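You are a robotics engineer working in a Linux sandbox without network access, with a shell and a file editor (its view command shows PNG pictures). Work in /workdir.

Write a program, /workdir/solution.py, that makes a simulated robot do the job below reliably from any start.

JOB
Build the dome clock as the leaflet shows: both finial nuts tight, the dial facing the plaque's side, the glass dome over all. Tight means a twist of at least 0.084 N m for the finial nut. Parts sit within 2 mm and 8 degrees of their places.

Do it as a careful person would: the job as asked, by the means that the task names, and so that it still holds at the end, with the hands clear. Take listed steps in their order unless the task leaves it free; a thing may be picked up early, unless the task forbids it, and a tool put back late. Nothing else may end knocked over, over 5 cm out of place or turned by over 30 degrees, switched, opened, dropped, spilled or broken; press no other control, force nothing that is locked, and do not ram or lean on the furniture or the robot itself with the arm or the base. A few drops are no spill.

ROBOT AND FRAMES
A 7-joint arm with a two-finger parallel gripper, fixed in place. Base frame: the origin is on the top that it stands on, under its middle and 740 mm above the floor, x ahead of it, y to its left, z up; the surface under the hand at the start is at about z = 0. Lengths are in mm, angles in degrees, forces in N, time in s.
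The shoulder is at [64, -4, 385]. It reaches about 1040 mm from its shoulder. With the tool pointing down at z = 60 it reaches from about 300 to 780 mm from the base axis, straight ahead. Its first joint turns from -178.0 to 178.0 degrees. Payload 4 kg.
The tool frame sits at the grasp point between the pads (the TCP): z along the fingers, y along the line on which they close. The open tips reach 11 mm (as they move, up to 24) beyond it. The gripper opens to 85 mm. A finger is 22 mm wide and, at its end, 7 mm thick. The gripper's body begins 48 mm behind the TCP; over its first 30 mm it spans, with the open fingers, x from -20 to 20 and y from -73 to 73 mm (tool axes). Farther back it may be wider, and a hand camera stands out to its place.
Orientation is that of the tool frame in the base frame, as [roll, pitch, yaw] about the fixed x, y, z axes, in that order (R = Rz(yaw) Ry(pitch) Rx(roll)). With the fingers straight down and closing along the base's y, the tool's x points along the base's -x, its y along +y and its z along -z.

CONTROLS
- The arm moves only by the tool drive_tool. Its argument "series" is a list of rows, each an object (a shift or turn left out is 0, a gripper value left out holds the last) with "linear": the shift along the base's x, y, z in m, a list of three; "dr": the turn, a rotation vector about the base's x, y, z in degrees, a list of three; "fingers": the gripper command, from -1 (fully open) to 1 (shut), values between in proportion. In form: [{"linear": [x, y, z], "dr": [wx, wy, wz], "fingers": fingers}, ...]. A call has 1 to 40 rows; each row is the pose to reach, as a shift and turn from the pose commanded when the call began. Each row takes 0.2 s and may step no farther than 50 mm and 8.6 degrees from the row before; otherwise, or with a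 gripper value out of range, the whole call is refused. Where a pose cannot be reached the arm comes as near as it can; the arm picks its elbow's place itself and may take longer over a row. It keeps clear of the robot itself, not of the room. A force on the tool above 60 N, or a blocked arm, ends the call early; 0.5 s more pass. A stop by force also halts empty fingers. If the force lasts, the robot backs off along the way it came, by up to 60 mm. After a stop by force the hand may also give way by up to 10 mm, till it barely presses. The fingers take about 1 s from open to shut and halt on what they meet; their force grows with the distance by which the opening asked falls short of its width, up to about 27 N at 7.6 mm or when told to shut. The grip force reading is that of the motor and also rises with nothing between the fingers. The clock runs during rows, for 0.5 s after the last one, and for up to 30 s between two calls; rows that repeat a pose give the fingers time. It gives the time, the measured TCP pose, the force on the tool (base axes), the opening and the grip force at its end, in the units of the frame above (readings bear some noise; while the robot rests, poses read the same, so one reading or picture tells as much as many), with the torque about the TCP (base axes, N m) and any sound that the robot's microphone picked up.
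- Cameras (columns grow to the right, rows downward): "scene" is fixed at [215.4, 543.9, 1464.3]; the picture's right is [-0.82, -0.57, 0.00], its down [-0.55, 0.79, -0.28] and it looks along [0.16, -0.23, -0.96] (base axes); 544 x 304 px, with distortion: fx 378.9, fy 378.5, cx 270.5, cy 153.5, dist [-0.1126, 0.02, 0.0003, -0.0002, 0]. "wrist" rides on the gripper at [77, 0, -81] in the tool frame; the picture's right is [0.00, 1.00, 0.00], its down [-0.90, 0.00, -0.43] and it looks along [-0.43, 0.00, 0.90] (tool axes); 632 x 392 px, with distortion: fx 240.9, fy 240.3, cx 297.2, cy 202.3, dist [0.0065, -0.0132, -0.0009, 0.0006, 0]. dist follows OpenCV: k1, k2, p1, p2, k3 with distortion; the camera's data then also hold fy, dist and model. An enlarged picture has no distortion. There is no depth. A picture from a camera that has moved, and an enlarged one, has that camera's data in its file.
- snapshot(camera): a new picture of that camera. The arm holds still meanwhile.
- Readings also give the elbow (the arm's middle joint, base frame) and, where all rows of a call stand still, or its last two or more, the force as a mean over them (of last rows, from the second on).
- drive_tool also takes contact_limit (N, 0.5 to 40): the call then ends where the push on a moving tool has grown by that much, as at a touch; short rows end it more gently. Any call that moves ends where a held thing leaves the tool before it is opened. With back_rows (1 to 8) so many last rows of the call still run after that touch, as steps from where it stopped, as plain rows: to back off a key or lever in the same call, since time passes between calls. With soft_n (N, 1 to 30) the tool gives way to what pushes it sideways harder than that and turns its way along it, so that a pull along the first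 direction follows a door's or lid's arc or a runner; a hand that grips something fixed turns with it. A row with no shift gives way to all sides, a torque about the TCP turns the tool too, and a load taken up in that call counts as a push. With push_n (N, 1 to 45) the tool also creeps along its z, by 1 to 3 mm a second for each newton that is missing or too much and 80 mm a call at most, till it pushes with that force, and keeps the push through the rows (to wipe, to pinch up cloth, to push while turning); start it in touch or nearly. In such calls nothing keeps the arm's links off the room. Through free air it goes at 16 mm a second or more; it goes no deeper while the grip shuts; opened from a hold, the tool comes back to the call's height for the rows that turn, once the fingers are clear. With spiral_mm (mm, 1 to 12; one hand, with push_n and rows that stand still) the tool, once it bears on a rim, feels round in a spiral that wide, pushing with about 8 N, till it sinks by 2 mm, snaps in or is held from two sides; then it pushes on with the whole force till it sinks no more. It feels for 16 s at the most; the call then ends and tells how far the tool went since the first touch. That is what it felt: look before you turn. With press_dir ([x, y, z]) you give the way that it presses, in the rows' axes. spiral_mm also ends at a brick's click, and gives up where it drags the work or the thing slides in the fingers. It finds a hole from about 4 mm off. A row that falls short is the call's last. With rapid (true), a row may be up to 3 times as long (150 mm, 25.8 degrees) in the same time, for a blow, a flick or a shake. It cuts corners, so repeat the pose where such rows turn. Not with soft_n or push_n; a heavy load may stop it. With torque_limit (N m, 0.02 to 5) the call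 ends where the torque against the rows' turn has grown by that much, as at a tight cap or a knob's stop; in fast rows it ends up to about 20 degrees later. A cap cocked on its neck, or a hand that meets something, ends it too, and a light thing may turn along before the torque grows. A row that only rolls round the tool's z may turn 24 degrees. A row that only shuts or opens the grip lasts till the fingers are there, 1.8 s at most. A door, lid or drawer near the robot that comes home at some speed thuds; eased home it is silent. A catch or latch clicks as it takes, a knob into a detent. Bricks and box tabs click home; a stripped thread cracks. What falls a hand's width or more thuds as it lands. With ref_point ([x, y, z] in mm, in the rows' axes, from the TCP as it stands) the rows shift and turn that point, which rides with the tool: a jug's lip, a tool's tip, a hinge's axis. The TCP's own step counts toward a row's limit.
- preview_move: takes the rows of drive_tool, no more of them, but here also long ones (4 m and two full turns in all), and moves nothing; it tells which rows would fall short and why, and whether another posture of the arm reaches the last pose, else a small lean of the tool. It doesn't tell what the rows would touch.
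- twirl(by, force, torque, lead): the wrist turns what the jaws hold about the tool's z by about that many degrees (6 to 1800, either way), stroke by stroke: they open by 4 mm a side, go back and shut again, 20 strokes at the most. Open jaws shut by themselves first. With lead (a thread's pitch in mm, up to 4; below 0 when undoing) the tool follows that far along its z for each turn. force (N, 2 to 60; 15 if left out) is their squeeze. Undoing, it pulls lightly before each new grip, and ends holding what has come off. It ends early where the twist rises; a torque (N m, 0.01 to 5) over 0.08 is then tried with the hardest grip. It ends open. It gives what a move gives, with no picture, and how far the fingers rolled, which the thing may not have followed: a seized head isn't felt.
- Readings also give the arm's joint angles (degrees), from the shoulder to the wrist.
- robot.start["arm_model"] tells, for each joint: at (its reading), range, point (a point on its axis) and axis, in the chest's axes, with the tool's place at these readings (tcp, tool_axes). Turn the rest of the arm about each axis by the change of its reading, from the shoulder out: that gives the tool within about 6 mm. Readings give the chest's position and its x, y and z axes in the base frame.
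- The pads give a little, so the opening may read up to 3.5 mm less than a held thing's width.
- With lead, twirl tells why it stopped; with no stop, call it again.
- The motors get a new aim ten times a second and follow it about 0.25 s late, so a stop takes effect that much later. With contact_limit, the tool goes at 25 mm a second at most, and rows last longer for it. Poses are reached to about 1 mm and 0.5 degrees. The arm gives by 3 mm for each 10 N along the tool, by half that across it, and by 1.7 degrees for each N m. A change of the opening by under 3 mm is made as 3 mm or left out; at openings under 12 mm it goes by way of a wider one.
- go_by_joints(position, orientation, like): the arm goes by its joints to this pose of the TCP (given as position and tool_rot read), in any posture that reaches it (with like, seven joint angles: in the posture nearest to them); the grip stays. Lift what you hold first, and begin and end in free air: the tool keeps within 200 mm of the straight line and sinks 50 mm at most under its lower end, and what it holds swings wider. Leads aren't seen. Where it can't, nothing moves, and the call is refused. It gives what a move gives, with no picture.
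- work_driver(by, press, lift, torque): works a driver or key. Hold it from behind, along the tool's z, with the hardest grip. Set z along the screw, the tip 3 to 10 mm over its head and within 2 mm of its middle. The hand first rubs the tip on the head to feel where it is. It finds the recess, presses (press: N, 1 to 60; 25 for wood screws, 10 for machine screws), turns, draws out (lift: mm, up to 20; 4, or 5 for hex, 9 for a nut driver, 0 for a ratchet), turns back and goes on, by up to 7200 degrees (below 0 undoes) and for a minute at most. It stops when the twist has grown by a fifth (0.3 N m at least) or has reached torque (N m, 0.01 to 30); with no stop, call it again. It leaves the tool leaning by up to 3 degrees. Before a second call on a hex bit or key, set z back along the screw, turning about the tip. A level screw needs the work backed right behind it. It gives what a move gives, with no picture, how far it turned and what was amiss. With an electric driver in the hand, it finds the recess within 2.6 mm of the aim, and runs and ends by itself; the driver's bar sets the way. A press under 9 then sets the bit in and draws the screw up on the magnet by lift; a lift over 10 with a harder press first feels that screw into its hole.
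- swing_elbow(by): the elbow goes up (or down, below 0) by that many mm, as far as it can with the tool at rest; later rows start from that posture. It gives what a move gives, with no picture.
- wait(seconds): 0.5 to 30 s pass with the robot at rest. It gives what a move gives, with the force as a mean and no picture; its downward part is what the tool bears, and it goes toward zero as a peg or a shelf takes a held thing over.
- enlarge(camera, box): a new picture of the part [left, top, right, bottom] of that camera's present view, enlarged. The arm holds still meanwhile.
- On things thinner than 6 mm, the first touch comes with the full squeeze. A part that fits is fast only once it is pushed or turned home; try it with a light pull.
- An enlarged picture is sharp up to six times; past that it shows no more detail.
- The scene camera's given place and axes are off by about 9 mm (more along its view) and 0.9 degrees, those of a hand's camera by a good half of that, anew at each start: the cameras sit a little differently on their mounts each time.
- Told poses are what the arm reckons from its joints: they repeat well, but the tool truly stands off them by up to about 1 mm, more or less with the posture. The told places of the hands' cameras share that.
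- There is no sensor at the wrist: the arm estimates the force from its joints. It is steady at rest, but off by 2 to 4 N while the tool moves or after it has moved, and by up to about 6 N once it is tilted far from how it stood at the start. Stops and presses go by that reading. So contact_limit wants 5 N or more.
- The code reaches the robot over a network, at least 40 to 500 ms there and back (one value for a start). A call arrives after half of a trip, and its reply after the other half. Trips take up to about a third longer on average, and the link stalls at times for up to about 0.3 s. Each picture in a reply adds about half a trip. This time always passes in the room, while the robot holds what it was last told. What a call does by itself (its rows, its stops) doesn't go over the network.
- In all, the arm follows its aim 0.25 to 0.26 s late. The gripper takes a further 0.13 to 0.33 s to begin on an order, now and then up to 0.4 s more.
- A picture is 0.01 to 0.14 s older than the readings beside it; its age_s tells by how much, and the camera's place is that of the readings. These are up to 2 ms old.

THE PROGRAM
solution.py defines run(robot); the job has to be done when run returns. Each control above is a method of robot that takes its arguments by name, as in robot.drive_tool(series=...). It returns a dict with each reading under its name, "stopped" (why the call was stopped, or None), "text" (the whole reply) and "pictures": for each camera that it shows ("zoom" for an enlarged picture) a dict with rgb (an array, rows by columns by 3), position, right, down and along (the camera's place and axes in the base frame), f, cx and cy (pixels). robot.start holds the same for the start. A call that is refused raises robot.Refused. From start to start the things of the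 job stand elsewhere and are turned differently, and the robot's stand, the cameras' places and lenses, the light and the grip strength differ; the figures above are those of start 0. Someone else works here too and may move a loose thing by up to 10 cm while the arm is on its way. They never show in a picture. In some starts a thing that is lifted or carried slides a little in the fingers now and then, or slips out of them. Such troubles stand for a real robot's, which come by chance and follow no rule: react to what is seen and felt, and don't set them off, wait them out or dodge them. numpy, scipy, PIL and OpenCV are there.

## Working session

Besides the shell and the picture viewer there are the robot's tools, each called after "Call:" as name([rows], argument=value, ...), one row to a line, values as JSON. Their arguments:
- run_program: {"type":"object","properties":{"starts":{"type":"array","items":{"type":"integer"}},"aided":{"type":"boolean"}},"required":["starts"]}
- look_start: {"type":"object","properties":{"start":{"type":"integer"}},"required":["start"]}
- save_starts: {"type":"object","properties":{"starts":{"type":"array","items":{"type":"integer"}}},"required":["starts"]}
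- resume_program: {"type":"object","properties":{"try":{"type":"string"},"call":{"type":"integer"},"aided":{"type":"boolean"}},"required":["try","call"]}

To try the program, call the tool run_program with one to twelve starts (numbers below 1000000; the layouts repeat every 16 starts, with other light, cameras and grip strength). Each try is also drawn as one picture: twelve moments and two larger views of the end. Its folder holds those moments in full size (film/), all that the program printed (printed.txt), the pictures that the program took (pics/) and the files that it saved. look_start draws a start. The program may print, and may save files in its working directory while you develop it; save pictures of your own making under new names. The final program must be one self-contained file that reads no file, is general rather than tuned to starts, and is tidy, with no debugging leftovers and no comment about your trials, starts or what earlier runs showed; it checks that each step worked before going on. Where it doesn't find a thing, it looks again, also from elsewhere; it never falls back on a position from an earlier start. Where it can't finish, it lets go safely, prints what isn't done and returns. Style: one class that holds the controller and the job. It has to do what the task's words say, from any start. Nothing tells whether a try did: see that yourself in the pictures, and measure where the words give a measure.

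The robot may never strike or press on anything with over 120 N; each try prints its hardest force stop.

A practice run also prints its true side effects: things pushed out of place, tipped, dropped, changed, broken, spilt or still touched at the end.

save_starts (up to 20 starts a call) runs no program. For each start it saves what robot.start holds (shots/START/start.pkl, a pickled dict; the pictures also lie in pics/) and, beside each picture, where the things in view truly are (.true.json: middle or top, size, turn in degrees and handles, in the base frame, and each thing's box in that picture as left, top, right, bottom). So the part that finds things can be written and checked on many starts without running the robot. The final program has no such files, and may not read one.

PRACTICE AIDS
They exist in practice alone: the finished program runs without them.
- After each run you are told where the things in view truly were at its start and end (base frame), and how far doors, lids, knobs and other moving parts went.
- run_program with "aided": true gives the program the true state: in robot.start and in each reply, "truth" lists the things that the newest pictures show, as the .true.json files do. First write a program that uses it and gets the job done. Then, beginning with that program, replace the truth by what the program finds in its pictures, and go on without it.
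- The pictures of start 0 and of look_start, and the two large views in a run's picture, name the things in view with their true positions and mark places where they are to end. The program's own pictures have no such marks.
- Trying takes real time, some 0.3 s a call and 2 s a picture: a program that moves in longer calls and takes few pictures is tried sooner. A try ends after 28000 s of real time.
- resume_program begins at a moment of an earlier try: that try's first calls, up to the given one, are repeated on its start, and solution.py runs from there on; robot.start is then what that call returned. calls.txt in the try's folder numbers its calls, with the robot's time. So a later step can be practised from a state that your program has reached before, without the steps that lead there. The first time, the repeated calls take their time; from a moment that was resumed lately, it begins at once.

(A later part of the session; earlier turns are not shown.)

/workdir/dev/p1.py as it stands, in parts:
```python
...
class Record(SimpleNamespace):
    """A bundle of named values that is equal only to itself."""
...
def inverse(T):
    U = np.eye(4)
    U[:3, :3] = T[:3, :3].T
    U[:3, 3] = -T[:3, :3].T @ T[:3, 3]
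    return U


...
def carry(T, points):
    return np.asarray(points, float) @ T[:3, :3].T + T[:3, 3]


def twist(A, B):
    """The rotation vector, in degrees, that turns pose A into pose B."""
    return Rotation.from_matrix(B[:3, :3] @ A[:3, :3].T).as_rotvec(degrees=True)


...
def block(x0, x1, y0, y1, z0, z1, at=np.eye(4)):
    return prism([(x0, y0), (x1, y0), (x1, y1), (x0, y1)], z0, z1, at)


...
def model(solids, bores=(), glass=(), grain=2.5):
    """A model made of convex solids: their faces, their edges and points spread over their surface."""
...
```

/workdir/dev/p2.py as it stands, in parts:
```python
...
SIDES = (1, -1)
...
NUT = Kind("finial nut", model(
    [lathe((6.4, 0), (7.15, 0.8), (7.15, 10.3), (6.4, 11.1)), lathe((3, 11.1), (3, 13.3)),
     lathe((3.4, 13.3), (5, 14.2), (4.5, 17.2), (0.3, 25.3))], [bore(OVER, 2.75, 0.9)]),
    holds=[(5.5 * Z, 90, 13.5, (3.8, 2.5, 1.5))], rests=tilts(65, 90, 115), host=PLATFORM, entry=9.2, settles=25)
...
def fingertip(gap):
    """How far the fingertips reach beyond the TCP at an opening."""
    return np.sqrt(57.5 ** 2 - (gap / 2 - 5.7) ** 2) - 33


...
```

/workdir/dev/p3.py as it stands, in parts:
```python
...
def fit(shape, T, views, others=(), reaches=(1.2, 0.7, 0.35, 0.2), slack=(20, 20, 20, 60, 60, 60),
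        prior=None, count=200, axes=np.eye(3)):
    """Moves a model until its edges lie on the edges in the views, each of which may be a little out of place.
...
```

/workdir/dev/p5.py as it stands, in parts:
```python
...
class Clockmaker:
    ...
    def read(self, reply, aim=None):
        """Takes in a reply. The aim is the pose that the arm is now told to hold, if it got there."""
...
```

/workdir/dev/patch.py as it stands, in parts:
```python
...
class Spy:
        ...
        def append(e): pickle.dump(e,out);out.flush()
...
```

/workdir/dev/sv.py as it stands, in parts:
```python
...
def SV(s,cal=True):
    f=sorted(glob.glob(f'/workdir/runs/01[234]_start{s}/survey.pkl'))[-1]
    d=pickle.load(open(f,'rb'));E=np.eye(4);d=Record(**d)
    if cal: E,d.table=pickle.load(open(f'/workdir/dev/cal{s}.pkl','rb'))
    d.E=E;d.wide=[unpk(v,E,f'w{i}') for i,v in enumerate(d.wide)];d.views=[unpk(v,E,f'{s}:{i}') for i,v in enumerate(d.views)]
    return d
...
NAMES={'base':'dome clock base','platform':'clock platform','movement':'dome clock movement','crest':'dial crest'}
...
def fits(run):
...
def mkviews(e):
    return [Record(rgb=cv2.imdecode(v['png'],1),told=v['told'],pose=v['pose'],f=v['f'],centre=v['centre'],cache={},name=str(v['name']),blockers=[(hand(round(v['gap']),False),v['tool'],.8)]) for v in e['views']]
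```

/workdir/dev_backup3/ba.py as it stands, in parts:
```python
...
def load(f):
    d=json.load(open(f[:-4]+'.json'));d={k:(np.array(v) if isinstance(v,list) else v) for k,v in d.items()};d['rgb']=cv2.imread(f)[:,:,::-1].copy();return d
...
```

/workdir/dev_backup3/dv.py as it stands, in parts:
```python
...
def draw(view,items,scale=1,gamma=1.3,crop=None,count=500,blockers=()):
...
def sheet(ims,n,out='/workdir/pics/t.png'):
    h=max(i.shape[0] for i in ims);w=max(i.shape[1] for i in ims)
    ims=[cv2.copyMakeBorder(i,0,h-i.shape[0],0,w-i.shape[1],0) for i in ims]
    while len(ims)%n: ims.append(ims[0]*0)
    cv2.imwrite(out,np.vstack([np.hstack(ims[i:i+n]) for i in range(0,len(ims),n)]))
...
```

```bash
cd /workdir && dev/lg 026_start98 1108 1128 '' 190; dev/lg 026_start98 1128 1500 '==|!!|NEWPOS|STOP|recog|twirl' 170; grep -c 'sound\|heard' runs/026_start98/log.txt
```

```text
[1108] . drive 1 [142 455 26] [-179 -0 15] F [1 -0 1] g 14 q [80 55 1 103 -1 22 -64]
[1109] . drive 8 [142 454 48] [-179 -0 15] F [0 0 1] g 14 q [80 52 1 104 -1 24 -64]
[1110] fit settle finial nut [1110] d [-0.13 -0.54 0. ] w [ 0.01 -0.79 0. ] share 0.76 len 68
[1110] == insert finial nut cpu 311
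[1111] . drive 7 [142 454 151] [-179 -0 15] F [0 -0 1] g 14 q [80 40 1 102 -1 38 -64]
[1112] . go_by 0 [269 360 149] [-179 -0 -30] F [-0 -0 2] g 14 q [61 36 1 112 0 32 -90]
[1113] . drive 3 [269 360 134] [-180 -0 -29] F [-0 0 2] g 14 q [61 38 1 112 -1 30 -89]
[1114] fit settle finial nut [1114] d [-0.04 -0.33 -0.11] w [ 0.01 -0.07 -0. ] share 0.75 len 66
[1115] fit refit base [1115] d [-0 -0.33 0. ] w [-0. -0.02 -0.25] share 0.80 len 676
[1115] fit refit platform [1114] d [ 0.18 -0.31 -0.14] w [ 0. -0.01 0.21] share 0.87 len 42
[1116] . drive 5 [268 359 130] [-179 -0 -29] F [-0 0 2] g 14 q [61 38 1 112 -1 29 -89]
[1117] fit settle finial nut [1117] d [-0.01 -0.48 -0.07] w [-0.03 -0.03 -0. ] share 0.73 len 65
[1118] fit refit base [1118] d [0.19 0.22 0.11] w [ 0.01 -0.01 0.17] share 0.80 len 667
[1118] fit refit platform [1117] d [ 0.04 0.12 -0.01] w [ 0. 0. -0.13] share 0.83 len 47
[1119] . drive 4 [268 360 127] [-179 -0 -29] F [-0 -0 2] g 14 q [61 39 1 112 -1 29 -89]
[1120] . drive 11 L6} [268 359 121] [179 -0 -29] F [-1 -0 0] g 14 q [61 40 1 112 -1 28 -89]
[1120] == tighten cpu 313
[1121] NEWPOS finial nut [269. 363. 105.] tilt 0 nearest old 181 tool [268. 360. 121.]
[1121] . twirl 0 {'by': 1200 'force': 20 'torque': 0.13 'lead': 0.8} [268 363 120] [-179 -0 -160] F [0 0 -0] g 22 q [91 48 46 113 -51 43 -173]
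[1122] fit refit finial nut [1122] d [-0.19 0.52 0 ] w [0.27 0.09 0. ] share 0.19 len 22
[1122] !! TROUBLE in tighten the finial nut is not on its rod
[1122] !! TROUBLE in assemble the finial nut is not on its rod
[1122] == recover cpu 313
[1123] . drive 3 [268 363 135] [-179 -0 -160] F [0 1 0] g 22 q [94 48 51 112 -52 47 -172]
[1123] == search cpu 313
[1124] . drive 1 [268 363 135] [-179 -0 -160] F [0 1 0] g 85 q [93 48 51 112 -52 47 -172]
[1125] . go_by 0 [268 254 269] [180 -10 -90] F [0 -0 -0] g 85 q [56 19 0 112 6 57 -150]
[1126] . drive 3 [268 254 269] [180 -10 -90] F [-0 -0 -0] g 85 q [56 19 1 112 6 57 -150]
[1128] . go_by 0 [320 294 268] [179 -8 -52] F [-0 -0 1] g 85 q [54 22 -1 107 10 54 -113]
[1138] == survey cpu 314
[1191] == assemble finial nut cpu 316
[1191] == pick finial nut [171.89 34.33 7.43] tilt 89 c193 pitch-135 hold[-10.89 0. 16 ] gap22 lean46/0 cpu 317
[1202] == set_down cpu 318
[1223] recognise [1215 1219 1223] finial nut [119.43 439.93 7.53] tilt 89 share 0.56
[1223] == pick finial nut [129.12 448.07 7.41] tilt 89 c103 pitch-85 hold[-12.48 0. 21.17] gap22 lean-4/0 cpu 322
[1239] == set_down cpu 322
[1262] recognise [1253 1257 1262] finial nut [142.97 454.06 13.01] tilt 0 share 0.62
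[1262] == pick finial nut [142.97 454.06 0.36] tilt 0 c3 pitch0 hold[-0. 0. 26.19] gap22 lean-0/0 cpu 326
[1276] == insert finial nut cpu 327
[1282] !! TROUBLE in insert a move was stopped: it fell short
[1282] !! TROUBLE in assemble a move was stopped: it fell short
[1282] == recover cpu 327
[1283] == set_down cpu 327
[1284] NEWPOS dome clock base [251. 379. 50.] tilt 0 nearest old 55 tool [269. 363. 144.]
[1284] NEWPOS guard cup [250. 378. 27.] tilt 0 nearest old 56 tool [269. 363. 144.]
[1284] NEWPOS carrier [250. 378. 54.] tilt 0 nearest old 57 tool [269. 363. 144.]
[1284] NEWPOS ball [270. 372. 44.] tilt 0 nearest old 20 tool [269. 363. 144.]
[1284] NEWPOS ball [229. 385. 44.] tilt 0 nearest old 43 tool [269. 363. 144.]
[1284] NEWPOS ball [257. 399. 44.] tilt 0 nearest old 29 tool [269. 363. 144.]
[1284] NEWPOS column plinth [223. 407. 25.] tilt 0 nearest old 37 tool [269. 363. 144.]
[1284] NEWPOS fluted column [277. 350. 58.] tilt 0 nearest old 12 tool [269. 363. 144.]
[1284] NEWPOS column plinth [277. 350. 25.] tilt 0 nearest old 12 tool [269. 363. 144.]
[1284] NEWPOS fluted column [223. 407. 58.] tilt 0 nearest old 65 tool [269. 363. 144.]
[1284] NEWPOS clock platform [250. 378. 91.] tilt 0 nearest old 57 tool [269. 363. 144.]
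[1284] . go_by 0 [216 405 127] [-179 -2 -156] F [1 0 3] g 13 q [67 41 -1 106 0 35 136] STOP the force on the tool passed its limit at 60 N (the readings are from after th
[1284] !! TROUBLE in set_down a move was stopped: the force on the tool passed its limit at 60 N (the readings are from after the stop)
[1284] !! TROUBLE in recover a move was stopped: the force on the tool passed its limit at 60 N (the readings are from after the stop)
[1284] == recover cpu 328
[1284] == set_down cpu 328
[1285] NEWPOS dome clock base [226. 401. 73.] tilt 27 nearest old 40 tool [217. 405. 128.]
[1285] NEWPOS guard cup [171. 404. 12.] tilt 56 nearest old 84 tool [217. 405. 128.]
[1285] NEWPOS carrier [138. 411. 25.] tilt 76 nearest old 120 tool [217. 405. 128.]
[1285] NEWPOS ball [140. 395. 8.] tilt 76 nearest old 75 tool [217. 405. 128.]
[1285] NEWPOS ball [154. 424. 37.] tilt 77 nearest old 43 tool [217. 405. 128.]
[1285] NEWPOS ball [147. 394. 37.] tilt 79 nearest old 29 tool [217. 405. 128.]
[1285] NEWPOS column plinth [211. 419. 33.] tilt 27 nearest old 18 tool [217. 405. 128.]
[1285] NEWPOS fluted column [246. 378. 98.] tilt 27 nearest old 49 tool [217. 405. 128.]
[1285] NEWPOS column plinth [257. 368. 69.] tilt 27 nearest old 46 tool [217. 405. 128.]
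[1285] NEWPOS fluted column [199. 429. 62.] tilt 27 nearest old 32 tool [217. 405. 128.]
[1285] NEWPOS clock platform [211. 413. 110.] tilt 28 nearest old 55 tool [217. 405. 128.]
[1285] . go_by 0 [174 437 117] [-178 -0 -158] F [1 -4 8] g 16 q [76 43 1 104 0 34 126] STOP the force on the tool passed its limit at 67 N (the readings are from after th
[1285] !! TROUBLE in set_down a move was stopped: the force on the tool passed its limit at 67 N (the readings are from after the stop)
[1285] !! TROUBLE in recover a move was stopped: the force on the tool passed its limit at 67 N (the readings are from after the stop)
[1285] == recover cpu 329
[1285] == set_down cpu 329
[1286] NEWPOS carrier [122. 415. 16.] tilt 120 nearest old 18 tool [175. 438. 118.]
[1286] NEWPOS ball [ 58. 433. 8.] tilt 117 nearest old 29 tool [175. 438. 118.]
[1286] NEWPOS ball [ 39. 425. 8.] tilt 119 nearest old 20 tool [175. 438. 118.]
[1286] . go_by 0 [151 441 87] [-178 -1 -166] F [-0 -0 1] g 0 q [78 47 1 104 -3 31 119] STOP the held thing left the tool
[1286] !! TROUBLE in set_down the finial nut slipped out of the fingers
[1286] !! TROUBLE in recover the finial nut slipped out of the fingers
[1286] == recover cpu 330
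[1286] == search cpu 330
[1287] NEWPOS finial nut [221. 408. 105.] tilt 0 nearest old 65 tool [151. 442. 88.]
[1287] NEWPOS finial nut [193. 431. 7.] tilt 90 nearest old 55 tool [151. 442. 88.]
[1291] NEWPOS ball [141. 427. 8.] tilt 119 nearest old 31 tool [ 48. 414. 270.]
[1316] recognise [1305 1311 1316] finial nut [232 385.13 13.55] tilt 50 share 0.07
[1317] NEWPOS dome clock base [253. 403. 50.] tilt 0 nearest old 24 tool [324. 402. 135.]
[1317] NEWPOS column plinth [218. 420. 25.] tilt 0 nearest old 10 tool [324. 402. 135.]
[1317] NEWPOS fluted column [287. 384. 58.] tilt 0 nearest old 30 tool [324. 402. 135.]
[1317] NEWPOS column plinth [286. 384. 25.] tilt 0 nearest old 29 tool [324. 402. 135.]
[1317] NEWPOS fluted column [217. 420. 58.] tilt 0 nearest old 14 tool [324. 402. 135.]
[1317] NEWPOS clock platform [252. 402. 91.] tilt 0 nearest old 24 tool [324. 402. 135.]
[1317] NEWPOS finial nut [218. 420. 105.] tilt 0 nearest old 12 tool [324. 402. 135.]
[1329] recognise [1319 1323 1329] finial nut [136.59 401.79 12.63] tilt 54 share 0.21
[1333] NEWPOS column plinth [219. 397. 25.] tilt 0 nearest old 10 tool [138. 428. 106.]
[1333] NEWPOS fluted column [293. 375. 58.] tilt 0 nearest old 10 tool [138. 428. 106.]
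[1333] NEWPOS column plinth [293. 375. 25.] tilt 0 nearest old 11 tool [138. 428. 106.]
[1333] NEWPOS fluted column [218. 397. 58.] tilt 0 nearest old 11 tool [138. 428. 106.]
[1333] NEWPOS clock platform [256. 386. 91.] tilt 0 nearest old 10 tool [138. 428. 106.]
[1333] NEWPOS finial nut [218. 397. 105.] tilt 0 nearest old 11 tool [138. 428. 106.]
[1334] NEWPOS dome clock base [254. 364. 50.] tilt 0 nearest old 15 tool [174. 421. 106.]
[1334] NEWPOS column plinth [216. 362. 25.] tilt 0 nearest old 35 tool [174. 421. 106.]
[1334] NEWPOS fluted column [293. 365. 58.] tilt 0 nearest old 10 tool [174. 421. 106.]
[1334] NEWPOS column plinth [293. 365. 25.] tilt 0 nearest old 10 tool [174. 421. 106.]
[1334] NEWPOS fluted column [215. 362. 58.] tilt 0 nearest old 35 tool [174. 421. 106.]
[1334] NEWPOS clock platform [254. 364. 91.] tilt 0 nearest old 14 tool [174. 421. 106.]
[1334] NEWPOS finial nut [215. 362. 105.] tilt 0 nearest old 35 tool [174. 421. 106.]
[1337] NEWPOS dome clock base [211. 361. 71.] tilt 24 nearest old 42 tool [215. 410. 107.]
[1337] NEWPOS column plinth [187. 352. 33.] tilt 24 nearest old 31 tool [215. 410. 107.]
[1337] NEWPOS fluted column [242. 369. 94.] tilt 24 nearest old 10 tool [215. 410. 107.]
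[1337] NEWPOS fluted column [174. 350. 62.] tilt 24 nearest old 42 tool [215. 410. 107.]
[1337] NEWPOS clock platform [194. 358. 109.] tilt 24 nearest old 57 tool [215. 410. 107.]
[1337] NEWPOS finial nut [155. 348. 105.] tilt 24 nearest old 61 tool [215. 410. 107.]
[1338] NEWPOS dome clock base [188. 341. 78.] tilt 40 nearest old 31 tool [194. 379. 109.]
[1338] NEWPOS column plinth [174. 345. 35.] tilt 40 nearest old 14 tool [194. 379. 109.]
[1338] NEWPOS fluted column [211. 332. 109.] tilt 40 nearest old 50 tool [194. 379. 109.]
[1338] NEWPOS column plinth [232. 329. 84.] tilt 40 nearest old 48 tool [194. 379. 109.]
[1338] NEWPOS fluted column [153. 349. 59.] tilt 40 nearest old 21 tool [194. 379. 109.]
[1338] NEWPOS clock platform [161. 345. 110.] tilt 40 nearest old 35 tool [194. 379. 109.]
[1338] NEWPOS finial nut [124. 354. 96.] tilt 40 nearest old 32 tool [194. 379. 109.]
[1340] recognise [1332 1336 1340] finial nut [165.89 393.14 13.54] tilt 73 share 0.20
[1341] NEWPOS dome clock base [233. 328. 50.] tilt 0 nearest old 41 tool [170. 349. 106.]
[1341] NEWPOS column plinth [196. 339. 25.] tilt 0 nearest old 17 tool [170. 349. 106.]
[1341] NEWPOS fluted column [270. 315. 58.] tilt 0 nearest old 35 tool [170. 349. 106.]
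[1341] NEWPOS column plinth [270. 315. 25.] tilt 0 nearest old 35 tool [170. 349. 106.]
[1341] NEWPOS fluted column [196. 339. 58.] tilt 0 nearest old 24 tool [170. 349. 106.]
[1341] NEWPOS clock platform [233. 327. 92.] tilt 0 nearest old 42 tool [170. 349. 106.]
[1341] NEWPOS finial nut [196. 339. 105.] tilt 0 nearest old 29 tool [170. 349. 106.]
[1351] recognise [1343 1347 1351] finial nut [ 52.82 430.74 4.16] tilt 128 share 0.25
[1362] recognise [1354 1358 1362] finial nut [188.31 432.52 7.46] tilt 90 share 0.58
[1362] == assemble finial nut cpu 351
[1362] == pick finial nut [178.21 424 7.36] tilt 90 c100 pitch-85 hold[-12.48 0. 21.17] gap22 lean-5/0 cpu 353
[1377] == set_down cpu 353
[1384] NEWPOS finial nut [144. 479. 13.] tilt 0 nearest old 24 tool [158. 480. 22.]
[1398] recognise [1391 1395 1398] finial nut [144.33 479.88 13.04] tilt 0 share 0.62
[1398] == pick finial nut [144.33 479.88 0.39] tilt 0 c5 pitch0 hold[-0. 0. 26.19] gap22 lean0/-0 cpu 358
[1413] == insert finial nut cpu 358
[1418] == find_clock cpu 360
[1433] !! TROUBLE in insert the base is not where it was
[1433] !! TROUBLE in assemble the base is not where it was
[1433] == recover cpu 361
[1433] == set_down cpu 361
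[1443] NEWPOS finial nut [339. 421. 13.] tilt 0 nearest old 129 tool [317. 460. 106.]
[1451] recognise [1443 1447 1451] finial nut [339.07 420.96 13.16] tilt 0 share 0.66
[1451] == assemble finial nut cpu 364
[1451] == pick finial nut [339.07 420.96 0.51] tilt 0 c5 pitch0 hold[-0. 0. 26.19] gap22 lean0/0 cpu 364
[1466] == insert finial nut cpu 365
[1476] == tighten cpu 366
[1477] . twirl 0 {'by': 1200 'force': 20 'torque': 0.13 'lead': 0.8} [216 363 118] [-179 -0 29] F [0 0 1] g 0 q [69 38 4 117 -8 24 -29] STOP the grip shut on nothing
[1477] !! TROUBLE in tighten the finial nut is not on its rod
[1477] !! TROUBLE in assemble the finial nut is not on its rod
[1477] == recover cpu 366
[1478] == search cpu 366
2
```

```bash
cd /workdir && dev/lg 026_start107 1000 1580 '!!|NEWPOS|STOP|recog|twirl|nut' 150 | grep -v 'TROUBLE in \(assemble\|pick\)' | tail -70
```

```text
[1030] NEWPOS ball [487. 138. 44.] tilt 0 nearest old 31 tool [485. 135. 70.]
[1087] . drive 11 L6} [487 110 125] [179 -0 60] F [-1 0 -1] g 16 q [13 41 -1 108 0 31 46] STOP row 9: touch
[1097] NEWPOS column plinth [488. 110. 25.] tilt 0 nearest old 240 tool [487. 112. 57.]
[1128] NEWPOS column plinth [528. 178. 25.] tilt 0 nearest old 78 tool [528. 181. 53.]
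[1156] . drive 24 L7} [489 111 157] [179 1 14] F [0 0 -1] g 11 q [15 38 1 105 0 38 0] STOP row 3: touch
[1157] . drive 24 L7} [488 111 139] [179 0 14] F [-0 0 -0] g 11 q [15 40 0 106 0 36 0] STOP row 8: touch
[1158] NEWPOS fluted column [488. 111. 58.] tilt 0 nearest old 217 tool [489. 112. 139.]
[1187] NEWPOS fluted column [528. 178. 58.] tilt 0 nearest old 78 tool [527. 179. 92.]
[1223] NEWPOS clock platform [508. 145. 91.] tilt 0 nearest old 205 tool [507. 146. 110.]
[1225] == assemble finial nut cpu 305
[1225] == pick finial nut [447. 417.27 8 ] tilt 90 c91 pitch25 hold[-4.68 0. 25.68] gap22 lean65/-0 cpu 306
[1237] fit refit finial nut [1234 1237] d [-0.82 -0.54 3.11] w [11.76 -7.88 0.34] share 0.18 len 13
[1265] recognise [1257 1261 1265] finial nut [440.68 406.23 8.98] tilt 90 share 0.49
[1265] == assemble finial nut cpu 311
[1265] == pick finial nut [447.09 417.14 8.91] tilt 90 c85 pitch25 hold[-1.18 0. 26.98] gap22 lean65/-0 cpu 312
[1277] fit refit finial nut [1274 1277] d [-0.86 -0.62 2.48] w [11.24 -5.19 0.48] share 0.19 len 14
[1305] recognise [1297 1301 1305] finial nut [440.63 406.25 8.58] tilt 89 share 0.48
[1305] == assemble finial nut cpu 317
[1305] == pick finial nut [446.99 417.18 8.41] tilt 89 c93 pitch25 hold[-4.68 0. 25.68] gap22 lean64/-0 cpu 318
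[1317] fit refit finial nut [1314 1317] d [-1.08 -0.34 2.18] w [ 9.66 -7.19 0.35] share 0.19 len 13
[1345] recognise [1337 1341 1345] finial nut [440.52 406.23 8.76] tilt 90 share 0.50
[1345] == assemble finial nut cpu 323
[1345] == pick finial nut [446.84 417.18 8.66] tilt 90 c93 pitch25 hold[-4.68 0. 25.68] gap22 lean65/-0 cpu 324
[1357] fit refit finial nut [1354 1357] d [-0.75 -0.49 1.53] w [ 7.51 -2.85 0.07] share 0.15 len 12
[1385] recognise [1377 1381 1385] finial nut [440.69 406.19 8.89] tilt 89 share 0.48
[1385] == assemble finial nut cpu 329
[1385] == pick finial nut [447.06 417.12 8.73] tilt 89 c91 pitch30 hold[-0.75 0. 26.75] gap22 lean59/-0 cpu 330
[1396] fit refit finial nut [1393 1396] d [-0.28 -0.63 2.21] w [10.32 -6.01 0.05] share 0.21 len 18
[1424] recognise [1416 1420 1424] finial nut [440.59 406.29 8.85] tilt 88 share 0.49
[1424] == assemble finial nut cpu 336
[1424] == pick finial nut [446 417.25 8.52] tilt 88 c89 pitch20 hold[-5.12 0. 25.86] gap22 lean68/-0 cpu 338
[1436] fit refit finial nut [1433 1436] d [-0.94 -0.43 2.13] w [ 8 -6.27 0.19] share 0.15 len 11
[1465] recognise [1457 1461 1465] finial nut [440.54 406.24 9.05] tilt 89 share 0.49
[1465] == assemble finial nut cpu 344
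[1465] == pick finial nut [446.89 417.18 8.79] tilt 89 c86 pitch25 hold[-1.18 0. 26.98] gap22 lean64/-0 cpu 346
[1477] fit refit finial nut [1474 1477] d [-0.69 -0.61 2.32] w [11.15 -5.09 0.34] share 0.20 len 15
[1505] recognise [1497 1501 1505] finial nut [440.65 406.18 8.82] tilt 89 share 0.49
[1505] == assemble finial nut cpu 351
[1505] == pick finial nut [446.97 417.14 8.68] tilt 89 c91 pitch30 hold[-0.75 0. 26.75] gap22 lean59/-0 cpu 353
[1516] fit refit finial nut [1513 1516] d [-0 -0.56 1.92] w [ 9.62 -6.87 0.07] share 0.23 len 20
[1521] fit settle finial nut [1521] d [-1 0 0.12] w [ 0.09 -3.05 -0.05] share 0.29 len 32
[1527] NEWPOS finial nut [342. 362. 13.] tilt 0 nearest old 108 tool [342. 372. 29.]
[1540] recognise [1533 1536 1540] finial nut [340.91 362.08 15.03] tilt 0 share 0.54
[1540] == pick finial nut [340.94 362.06 2.38] tilt 0 c4 pitch0 hold[-0. 0. 26.19] gap22 lean0/-0 cpu 360
[1549] fit refit finial nut [1546 1549] d [-0.81 0.16 -0.11] w [0.01 0. 0. ] share 0.50 len 60
[1554] fit settle finial nut [1554] d [-0.17 0.37 0.16] w [-0.01 -1.15 0. ] share 0.68 len 62
[1554] == insert finial nut cpu 360
[1560] fit settle finial nut [1560] d [0.03 0 0.03] w [-0.01 0.22 -0. ] share 0.66 len 60
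[1563] fit settle finial nut [1563] d [-0.03 0.35 0.06] w [-0.02 0.09 -0. ] share 0.66 len 60
[1567] NEWPOS finial nut [485. 113. 105.] tilt 0 nearest old 267 tool [487. 112. 123.]
[1567] . twirl 0 {'by': 1200 'force': 20 'torque': 0.13 'lead': 0.8} [483 111 119] [179 -0 159] F [0 -0 -0] g 21 q [47 52 52 109 -56 49 -166]
[1568] fit refit finial nut [1568] d [-0.14 -0.41 -2.08] w [-0.27 0.09 -0. ] share 0.21 len 26
[1568] !! TROUBLE in tighten the finial nut is not on its rod
```

```bash
cd /workdir && cat dev/dv.py | head -60; cat > dev/t30.py <<'EOF'
exec(open('/workdir/dev/sv.py').read())
import sys
for s in sys.argv[1:]:
    L=fits(s);errs=[]
    for e in L:
        if e['who']=='recognise' and e['kind']:
            k=KN[e['kind']];m=carry(e['pose'],k.shape.middle)
            tr=[t for t in e['truth'] if t['name']==NAMES.get(k.name,k.name)]
            if tr:
                t=min(tr,key=lambda t:np.linalg.norm(m-t['centre']))
                if np.linalg.norm(m-t['centre'])<8: errs.append(m-t['centre'])
    errs=np.array(errs);E=L[-1]['state']['correction']
    print(s,len(errs),'mean',errs.mean(0).round(2),'sd',errs.std(0).round(2),'corr',E[:3,3].round(1),twist(np.eye(4),E).round(2))
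EOF
python3 dev/t30.py 026_start97 026_start98 026_start100 026_start101 026_start105 026_start107 026_start108 026_start110
```

```text
import sys,glob,json,os
for f in ('p1','p2','p3'):
    if os.path.exists(f'/workdir/dev/{f}.py'): exec(open(f'/workdir/dev/{f}.py').read())
from scipy.optimize import least_squares
np.set_printoptions(suppress=True,precision=2,linewidth=170)
MOUNT=np.eye(4);MOUNT[:3,3]=[77.25,0,-81.2];MOUNT[:3,:3]=np.column_stack([Y,unit([-.9028,0,-.43]),unit([-.43,0,.9028])])
def load(f,E=np.eye(4)):
    d=json.load(open(f[:-4]+'.json'));T=np.eye(4);T[:3,:3]=Rotation.from_matrix(np.column_stack([d['right'],d['down'],d['along']])).as_matrix();T[:3,3]=d['position']
    return Record(rgb=cv2.imread(f)[:,:,::-1].copy(),told=T,pose=T@E,f=d['f'],centre=np.array([d['cx'],d['cy']]),cache={},blockers=[],weight=1.,d=d,name=os.path.basename(f)[:-4])
def E6(x): return shift(x[:3])@turn(x[3:6])
def draw(view,items,scale=1,gamma=1.3,crop=None,count=500,blockers=()):
    im=(255*(view.rgb[:,:,::-1]/255.)**(1/gamma)).astype('u1');im=cv2.resize(im,None,fx=scale,fy=scale,interpolation=cv2.INTER_CUBIC);allp=[]
    for shape,T in items:
        p,_,_=outline(shape,T,view,blockers,count)
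        px=(project(view,carry(T,p))[0]+.5)*scale-.5;allp+=list(px)
        for u in px: cv2.circle(im,(int(u[0]*16),int(u[1]*16)),10,(255,0,200),-1,cv2.LINE_AA,4)
    if crop and allp:
        c=(np.min(allp,0)+np.max(allp,0))/2;im=cv2.getRectSubPix(im,crop,tuple(map(float,c)))
    cv2.putText(im,getattr(view,'name',''),(3,12),0,.4,(255,255,0),1)
    return im
def sheet(ims,n,out='/workdir/pics/t.png'):
    h=max(i.shape[0] for i in ims);w=max(i.shape[1] for i in ims)
    ims=[cv2.copyMakeBorder(i,0,h-i.shape[0],0,w-i.shape[1],0) for i in ims]
    while len(ims)%n: ims.append(ims[0]*0)
    cv2.imwrite(out,np.vstack([np.hstack(ims[i:i+n]) for i in range(0,len(ims),n)]))
def ba(files,verbose=False):
    V=[load(f) for f in files];sift=cv2.SIFT_create(1200,contrastThreshold=0.01,enable_precise_upscale=True);K=[]
    for v in V:
        k,d=sift.detectAndCompute(cv2.cvtColor(v.rgb,cv2.COLOR_RGB2GRAY),None);K.append((np.array([p.pt for p in k]),d))
    M=[]
    def setp(x):
        for i,v in enumerate(V):
            v.pose=v.told@E6(x)
            if len(x)>6: e=x[6+6*i:12+6*i];v.pose=shift(e[:3])@placed(turn(e[3:])@v.pose,v.pose[:3,3])
    def epi(i,j,a,b):
        ra,rb=rays(V[i],a),rays(V[j],b);t=V[j].pose[:3,3]-V[i].pose[:3,3]
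        n=np.cross(t,ra);n/=np.linalg.norm(n,axis=1,keepdims=True);return np.sum(n*rb,1)/np.linalg.norm(rb,axis=1)*V[j].f
    def gnd(i,a,z=0):
        r=rays(V[i],a);o=V[i].pose[:3,3];return o+r*((z-o[2])/r[:,2:])
    for i in range(len(V)):
        for j in range(i):
            m=cv2.BFMatcher().knnMatch(K[i][1],K[j][1],k=2);m=[a for a,b in m if a.distance<.75*b.distance]
            if len(m)<12: continue
            a=K[i][0][[q.queryIdx for q in m]];b=K[j][0][[q.trainIdx for q in m]]
            ok=np.linalg.norm(gnd(i,a)-gnd(j,b),axis=1)<30
            if ok.sum()<12: continue
            H,inl=cv2.findHomography(a[ok],b[ok],cv2.RANSAC,.7);inl=inl.ravel()>0
            if inl.sum()>=12: M.append((i,j,a[ok][inl][:60],b[ok][inl][:60]))
    def res(x):
        setp(x);r=[(project(V[j],gnd(i,a))[0]-b).ravel()/.4 for i,j,a,b in M]
        return np.concatenate(r+[(x[6:].reshape(-1,6)/[.2,.2,.2,.03,.03,.03]).ravel()*3])
    r=least_squares(res,np.zeros(6),loss='cauchy',f_scale=3);x1=r.x
    r=least_squares(res,np.r_[r.x,np.zeros(6*len(V))],loss='cauchy',f_scale=2,max_nfev=15)
    if verbose: print(len(M),x1,'\n',r.x[:6],np.median(abs(r.fun))*.4);print(r.x[6:].reshape(-1,6).std(0))
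    return r.x[:6]
026_start97 28 mean [-0.09 -0.27  0.3 ] sd [0.44 0.33 0.34] corr [ 1.7 -3.  -5.8] [0.38 0.2  0.16]
026_start98 26 mean [-0.26  0.51  0.22] sd [0.24 0.29 0.32] corr [-0.   0.9 -0.7] [-0.14 -0.21  0.2 ]
026_start100 29 mean [-0.21 -0.64  0.24] sd [0.49 0.33 0.34] corr [4.  2.3 3.6] [-0.4  -0.15  0.09]
026_start101 19 mean [ 0.33 -0.71  0.4 ] sd [0.36 0.43 0.32] corr [  0.9  -2.  -11.5] [-0.49 -0.27  0.31]
026_start105 20 mean [ 0.4  -0.29  0.36] sd [0.38 0.35 0.31] corr [-2.8  0.4 -2.9] [-0.33  0.45 -0.3 ]
026_start107 29 mean [-0.44 -0.25  1.63] sd [0.53 0.47 0.53] corr [-4.  -1.6 -5.1] [0.01 0.11 0.07]
026_start108 11 mean [ 0.07 -0.86  0.12] sd [0.63 0.41 0.21] corr [-2.4  2.1  2.9] [ 0.41 -0.38  0.41]
026_start110 24 mean [-1.24 -0.67  0.03] sd [0.28 0.51 0.32] corr [-1.8  1.7 -1.4] [-0.07 -0.15  0.51]
```

```bash
cd /workdir && cat > dev/t31.py <<'EOF'
exec(open('/workdir/dev/sv.py').read())
L=fits('026_start107');ims=[]
for e in L:
    if e['n']==1237 and e['who']=='refit':
        for v in mkviews(e):
            ims.append(draw(v,[(NUT.shape,e['prior'])],1));ims.append(draw(v,[(NUT.shape,e['pose'])],1))
L=fits('026_start98')
for e in L:
    if e['n']==1122 and e['who']=='refit':
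        for v in mkviews(e):
            ims.append(draw(v,[(NUT.shape,e['prior'])],1));ims.append(draw(v,[(NUT.shape,e['pose'])],1))
sheet(ims,2)
EOF
python3 dev/t31.py
```

```text
(no output)
```

View /workdir/pics/t.png

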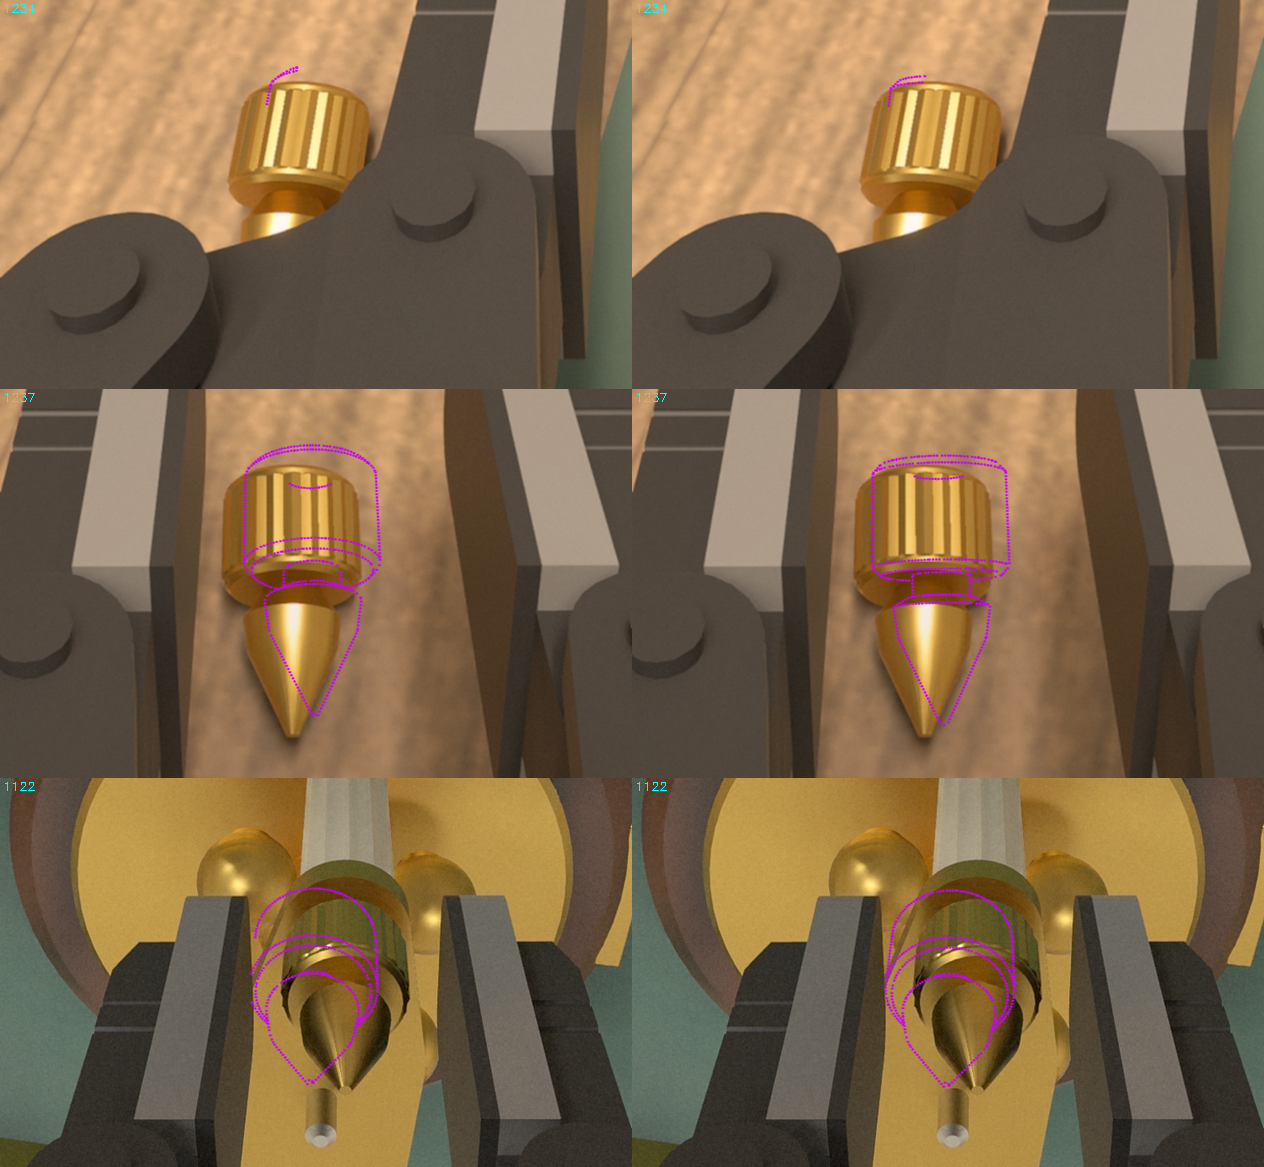

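```bash
cd /workdir && cat > dev/t32.py <<'EOF'
exec(open('/workdir/dev/sv.py').read())
import sys
def tips(gap):
    y,z=gap/2,fingertip(gap)
    return model([block(-11,11,s*y,s*(y+7.5),z-37.5,z) for s in SIDES],grain=50)
ims=[]
for s in sys.argv[1:]:
    L=fits(s);errs=[]
    for e in L:
        if e['who']=='refit' and e['state']['held'] is None and len(e['views'])==2 and e['views'][1]['gap']<40:
            v=mkviews(e)[1];tool=e['views'][1]['tool'];v.blockers=[];gap=e['views'][1]['gap']
            T,share,ln=fit(tips(gap),tool,[v],(),(2,1.2,.7,.35,.2),(2,2,2,.01,.01,.01),axes=tool[:3,:3])
            errs.append([*(inverse(tool)@T)[:3,3],share,gap])
            if len(errs)==3: ims.append(draw(v,[(tips(gap),tool)],.66))
    errs=np.array(errs)
    print(s,len(errs),'median',np.median(errs,0).round(2),'sd',errs.std(0).round(2))
sheet(ims,3)
EOF
python3 dev/t32.py 026_start97 026_start98 026_start100 026_start101 026_start105 026_start107 026_start108 026_start110
```

```text
026_start97 31 median [-2.52  0.44  0.46  0.4  22.9 ] sd [1.17 0.11 0.83 0.05 3.86]
026_start98 27 median [-3.12  0.36  0.53  0.44 22.7 ] sd [1.04 0.06 0.7  0.06 3.3 ]
026_start100 32 median [-2.94  0.6   0.29  0.49 25.  ] sd [1.15 0.12 0.88 0.05 3.86]
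026_start101 30 median [-2.88  0.46 -0.04  0.42 24.8 ] sd [1.55 0.06 1.19 0.06 4.23]
026_start105 30 median [-2.46  0.29 -0.14  0.48 23.65] sd [1.33 0.13 0.75 0.06 3.97]
026_start107 37 median [-1.53  0.25 -2.52  0.49 22.8 ] sd [1.6  0.19 1.17 0.11 3.48]
026_start108 3 median [-2.81  0.42  0.32  0.53 25.  ] sd [0.74 0.13 1.2  0.07 4.73]
026_start110 29 median [-2.43  0.35  0.14  0.48 24.9 ] sd [1.03 0.1  0.7  0.07 2.53]
```

View /workdir/pics/t.png

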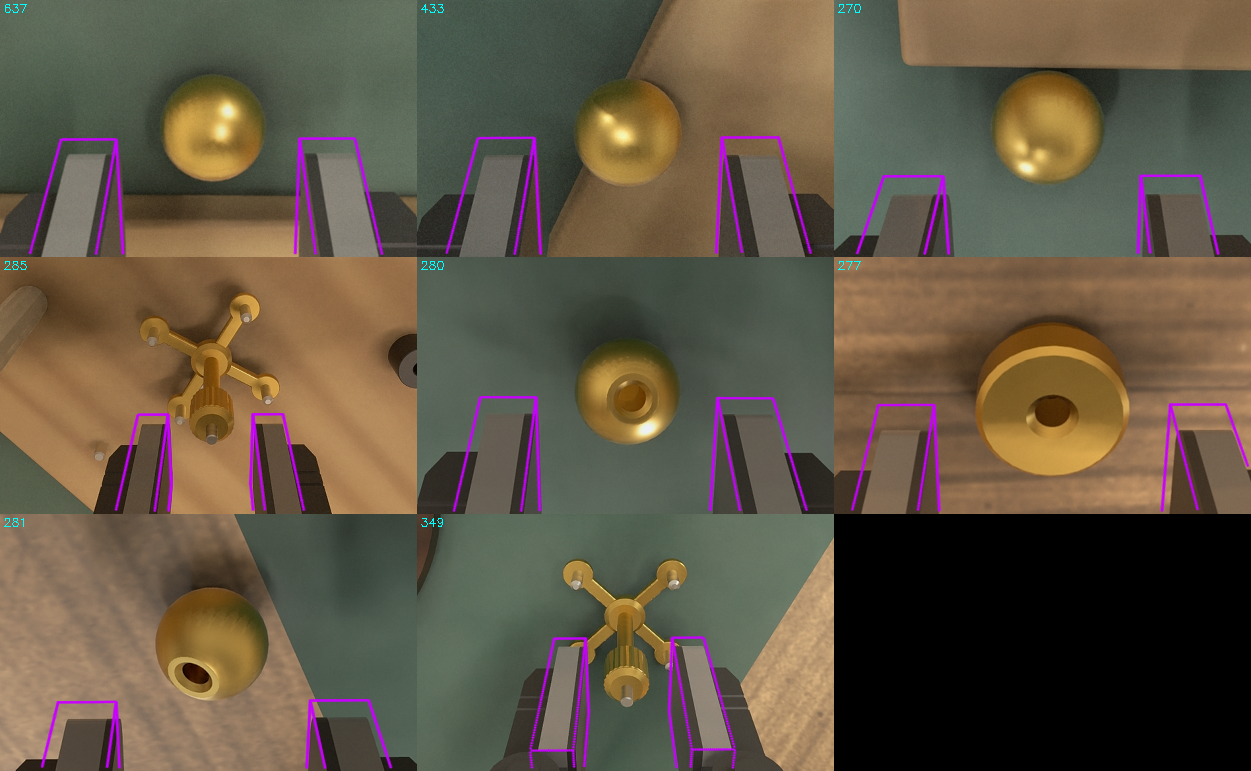

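```bash
cd /workdir && ls runs/026_start107/pics | wc -l; ls runs/026_start107/pics | head -12; cat runs/026_start107/pics/$(ls runs/026_start107/pics | grep json | sed -n 5p); head -30 runs/026_start107/calls.txt | tr '\n' ';'; df -h /workdir | tail -1; du -sh runs
```

```text
836
000_scene.json
000_scene.png
000_wrist.json
000_wrist.png
001_zoom.json
001_zoom.png
002_zoom.json
002_zoom.png
007_zoom.json
007_zoom.png
013_zoom.json
013_zoom.png
{"position": [389.3, 213.2, 441.2], "right": [0.595, 0.8037, 0.0022], "down": [0.725, -0.5379, 0.4301], "along": [0.3469, -0.2543, -0.9028], "f": 207.1, "cx": 286.5, "cy": 201.9, "age_s": 0.018}1 0.2 s enlarge;2 0.9 s enlarge;3 2.9 s drive_tool;4 5.5 s go_by_joints;5 7.1 s drive_tool;6 7.5 s enlarge;7 12.0 s go_by_joints;8 16.0 s go_by_joints;9 17.5 s drive_tool;10 17.9 s enlarge;11 22.3 s go_by_joints;12 26.4 s go_by_joints;13 27.9 s drive_tool;14 28.4 s enlarge;15 31.3 s go_by_joints;16 32.8 s drive_tool;17 33.2 s enlarge;18 33.8 s enlarge;19 34.3 s enlarge;20 34.9 s enlarge;21 39.5 s go_by_joints;22 41.1 s drive_tool;23 41.5 s enlarge;24 42.1 s enlarge;25 42.6 s enlarge;26 43.2 s enlarge;27 46.7 s go_by_joints;28 48.2 s drive_tool;29 48.5 s enlarge;30 49.1 s enlarge;/dev/vda        252G  5.6G   76G   7% /
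4.1G	runs
```

```bash
cd /workdir && cat > dev/t33.py <<'EOF'
exec(open('/workdir/dev/sv.py').read())
ims=[]
for s in (107,101):
    fs=sorted(glob.glob(f'/workdir/runs/026_start{s}/pics/*_zoom.png'))[1:40]
    V=[load(f) for f in fs];print([(v.name,round(v.f),v.centre.round().tolist()) for v in V[:12]])
    G={}
    for v in V: G.setdefault((round(v.f),*v.centre.round()),[]).append(v.rgb)
    for k,g in list(G.items())[:4]:
        ims.append(np.median(g,0).astype('u1')[:,:,::-1])
sheet([cv2.resize(i,None,fx=.75,fy=.75) for i in ims],4)
EOF
python3 dev/t33.py
```

```text
[('002_zoom', 207, [286.0, 202.0]), ('007_zoom', 207, [286.0, 202.0]), ('013_zoom', 207, [286.0, 202.0]), ('018_zoom', 207, [286.0, 202.0]), ('022_zoom', 207, [286.0, 202.0]), ('023_zoom', 454, [594.0, 341.0]), ('024_zoom', 454, [27.0, 341.0]), ('025_zoom', 475, [317.0, 91.0]), ('029_zoom', 207, [286.0, 202.0]), ('030_zoom', 454, [594.0, 341.0]), ('031_zoom', 454, [27.0, 341.0]), ('032_zoom', 475, [317.0, 91.0])]
[('002_zoom', 207, [286.0, 202.0]), ('007_zoom', 207, [286.0, 202.0]), ('012_zoom', 207, [286.0, 202.0]), ('018_zoom', 207, [286.0, 202.0]), ('021_zoom', 207, [286.0, 202.0]), ('022_zoom', 454, [594.0, 341.0]), ('024_zoom', 454, [27.0, 341.0]), ('025_zoom', 475, [317.0, 91.0]), ('030_zoom', 207, [286.0, 202.0]), ('031_zoom', 454, [594.0, 341.0]), ('032_zoom', 454, [27.0, 341.0]), ('033_zoom', 475, [317.0, 91.0])]
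```

View /workdir/pics/t.png

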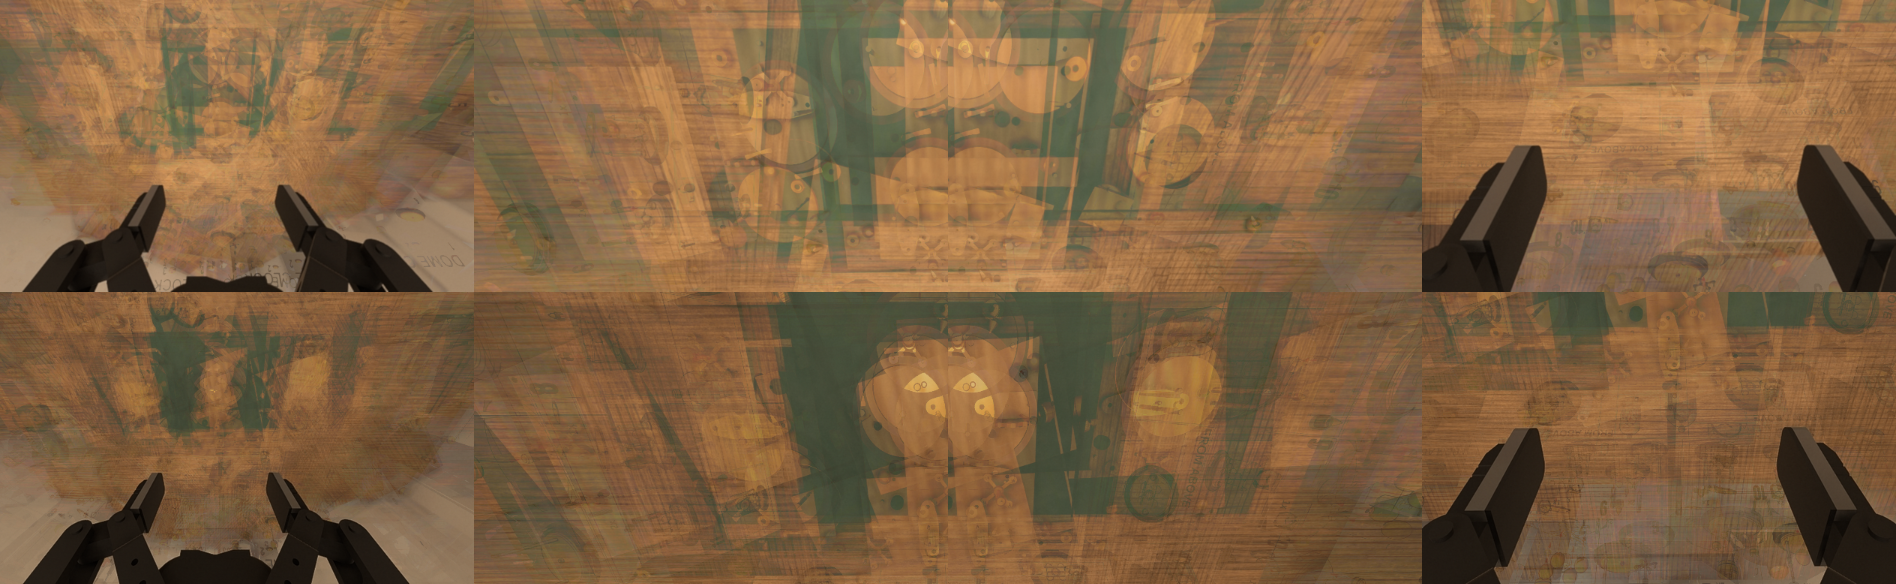

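```bash
cd /workdir && ls dev/cal*.pkl | tr '\n' ' '; cat > dev/t34.py <<'EOF'
exec(open('/workdir/dev/sv.py').read())
D={}
for s in (97,98,100,101,105,107,108,110):
    fs=sorted(glob.glob(f'/workdir/runs/026_start{s}/pics/*_zoom.png'))[1:37]
    V=[v for v in map(load,fs)][7::4]
    st=pickle.load(open(sorted(glob.glob(f'/workdir/runs/026_start{s}/state_*.pkl'))[0],'rb'))
    v=V[0];D[s]=Record(rgb=np.median([v.rgb for v in V],0).astype('u1'),pose=st['mount']@st['correction'],f=v.f,centre=v.centre,blockers=[],name=str(s),told=st['mount'])
    print(s,len(V),{round(v.f) for v in V})
for s in range(16,32):
    try: d=SV(s)
    except Exception as e: print(s,e);continue
    V=[v for v in d.views if v.f>300 and v.centre[1]<200][:8];v=V[0];mount=np.mean([inverse(u.blockers[0][1])@u.told for u in V],0)
    D[s]=Record(rgb=np.median([v.rgb for v in V],0).astype('u1'),pose=mount@d.E,f=v.f,centre=v.centre,blockers=[],name=str(s),told=mount)
    print(s,len(V),{round(v.f) for v in V},mount[:3,3])
pickle.dump({k:vars(v) for k,v in D.items()},open('/workdir/dev/fingers.pkl','wb'))
def tips(w=11,t=7.5,z=fingertip(85),l=37.5): return model([block(-w,w,s*42.5,s*(42.5+t),z-l,z) for s in SIDES],grain=50)
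sheet([draw(D[s],[(tips(),np.eye(4))],2,gamma=2)[300:,:] for s in (101,107)],1)
EOF
python3 dev/t34.py
```

```text
dev/cal16.pkl dev/cal17.pkl dev/cal18.pkl dev/cal19.pkl dev/cal20.pkl dev/cal21.pkl dev/cal22.pkl dev/cal23.pkl dev/cal24.pkl dev/cal25.pkl dev/cal26.pkl dev/cal27.pkl dev/cal28.pkl dev/cal29.pkl dev/cal30.pkl dev/cal31.pkl 97 8 {475}
98 8 {475}
100 8 {475}
101 8 {475}
105 8 {475}
107 8 {475}
108 8 {475}
110 8 {475}
16 8 {475} [ 76.92  -0.02 -81.08]
17 8 {475} [ 76.8   -0.03 -81.25]
18 8 {475} [ 76.75   0.03 -81.08]
19 8 {475} [ 77.01  -0.01 -81.15]
20 8 {475} [ 77.27   0.03 -80.98]
21 8 {475} [ 76.81   0.02 -81.1 ]
22 8 {475} [ 77.87   0.01 -80.76]
23 8 {475} [ 76.82   0.01 -81.21]
24 8 {475} [ 76.94   0.06 -81.12]
25 8 {475} [ 76.89  -0.12 -81.25]
26 8 {475} [ 76.88  -0.04 -81.13]
27 8 {475} [ 76.87  -0.05 -81.13]
28 8 {475} [ 76.8    0.03 -81.18]
29 8 {475} [ 76.84  -0.12 -81.18]
30 8 {475} [ 76.96   0.06 -81.25]
31 8 {475} [ 76.97   0.04 -81.31]
```

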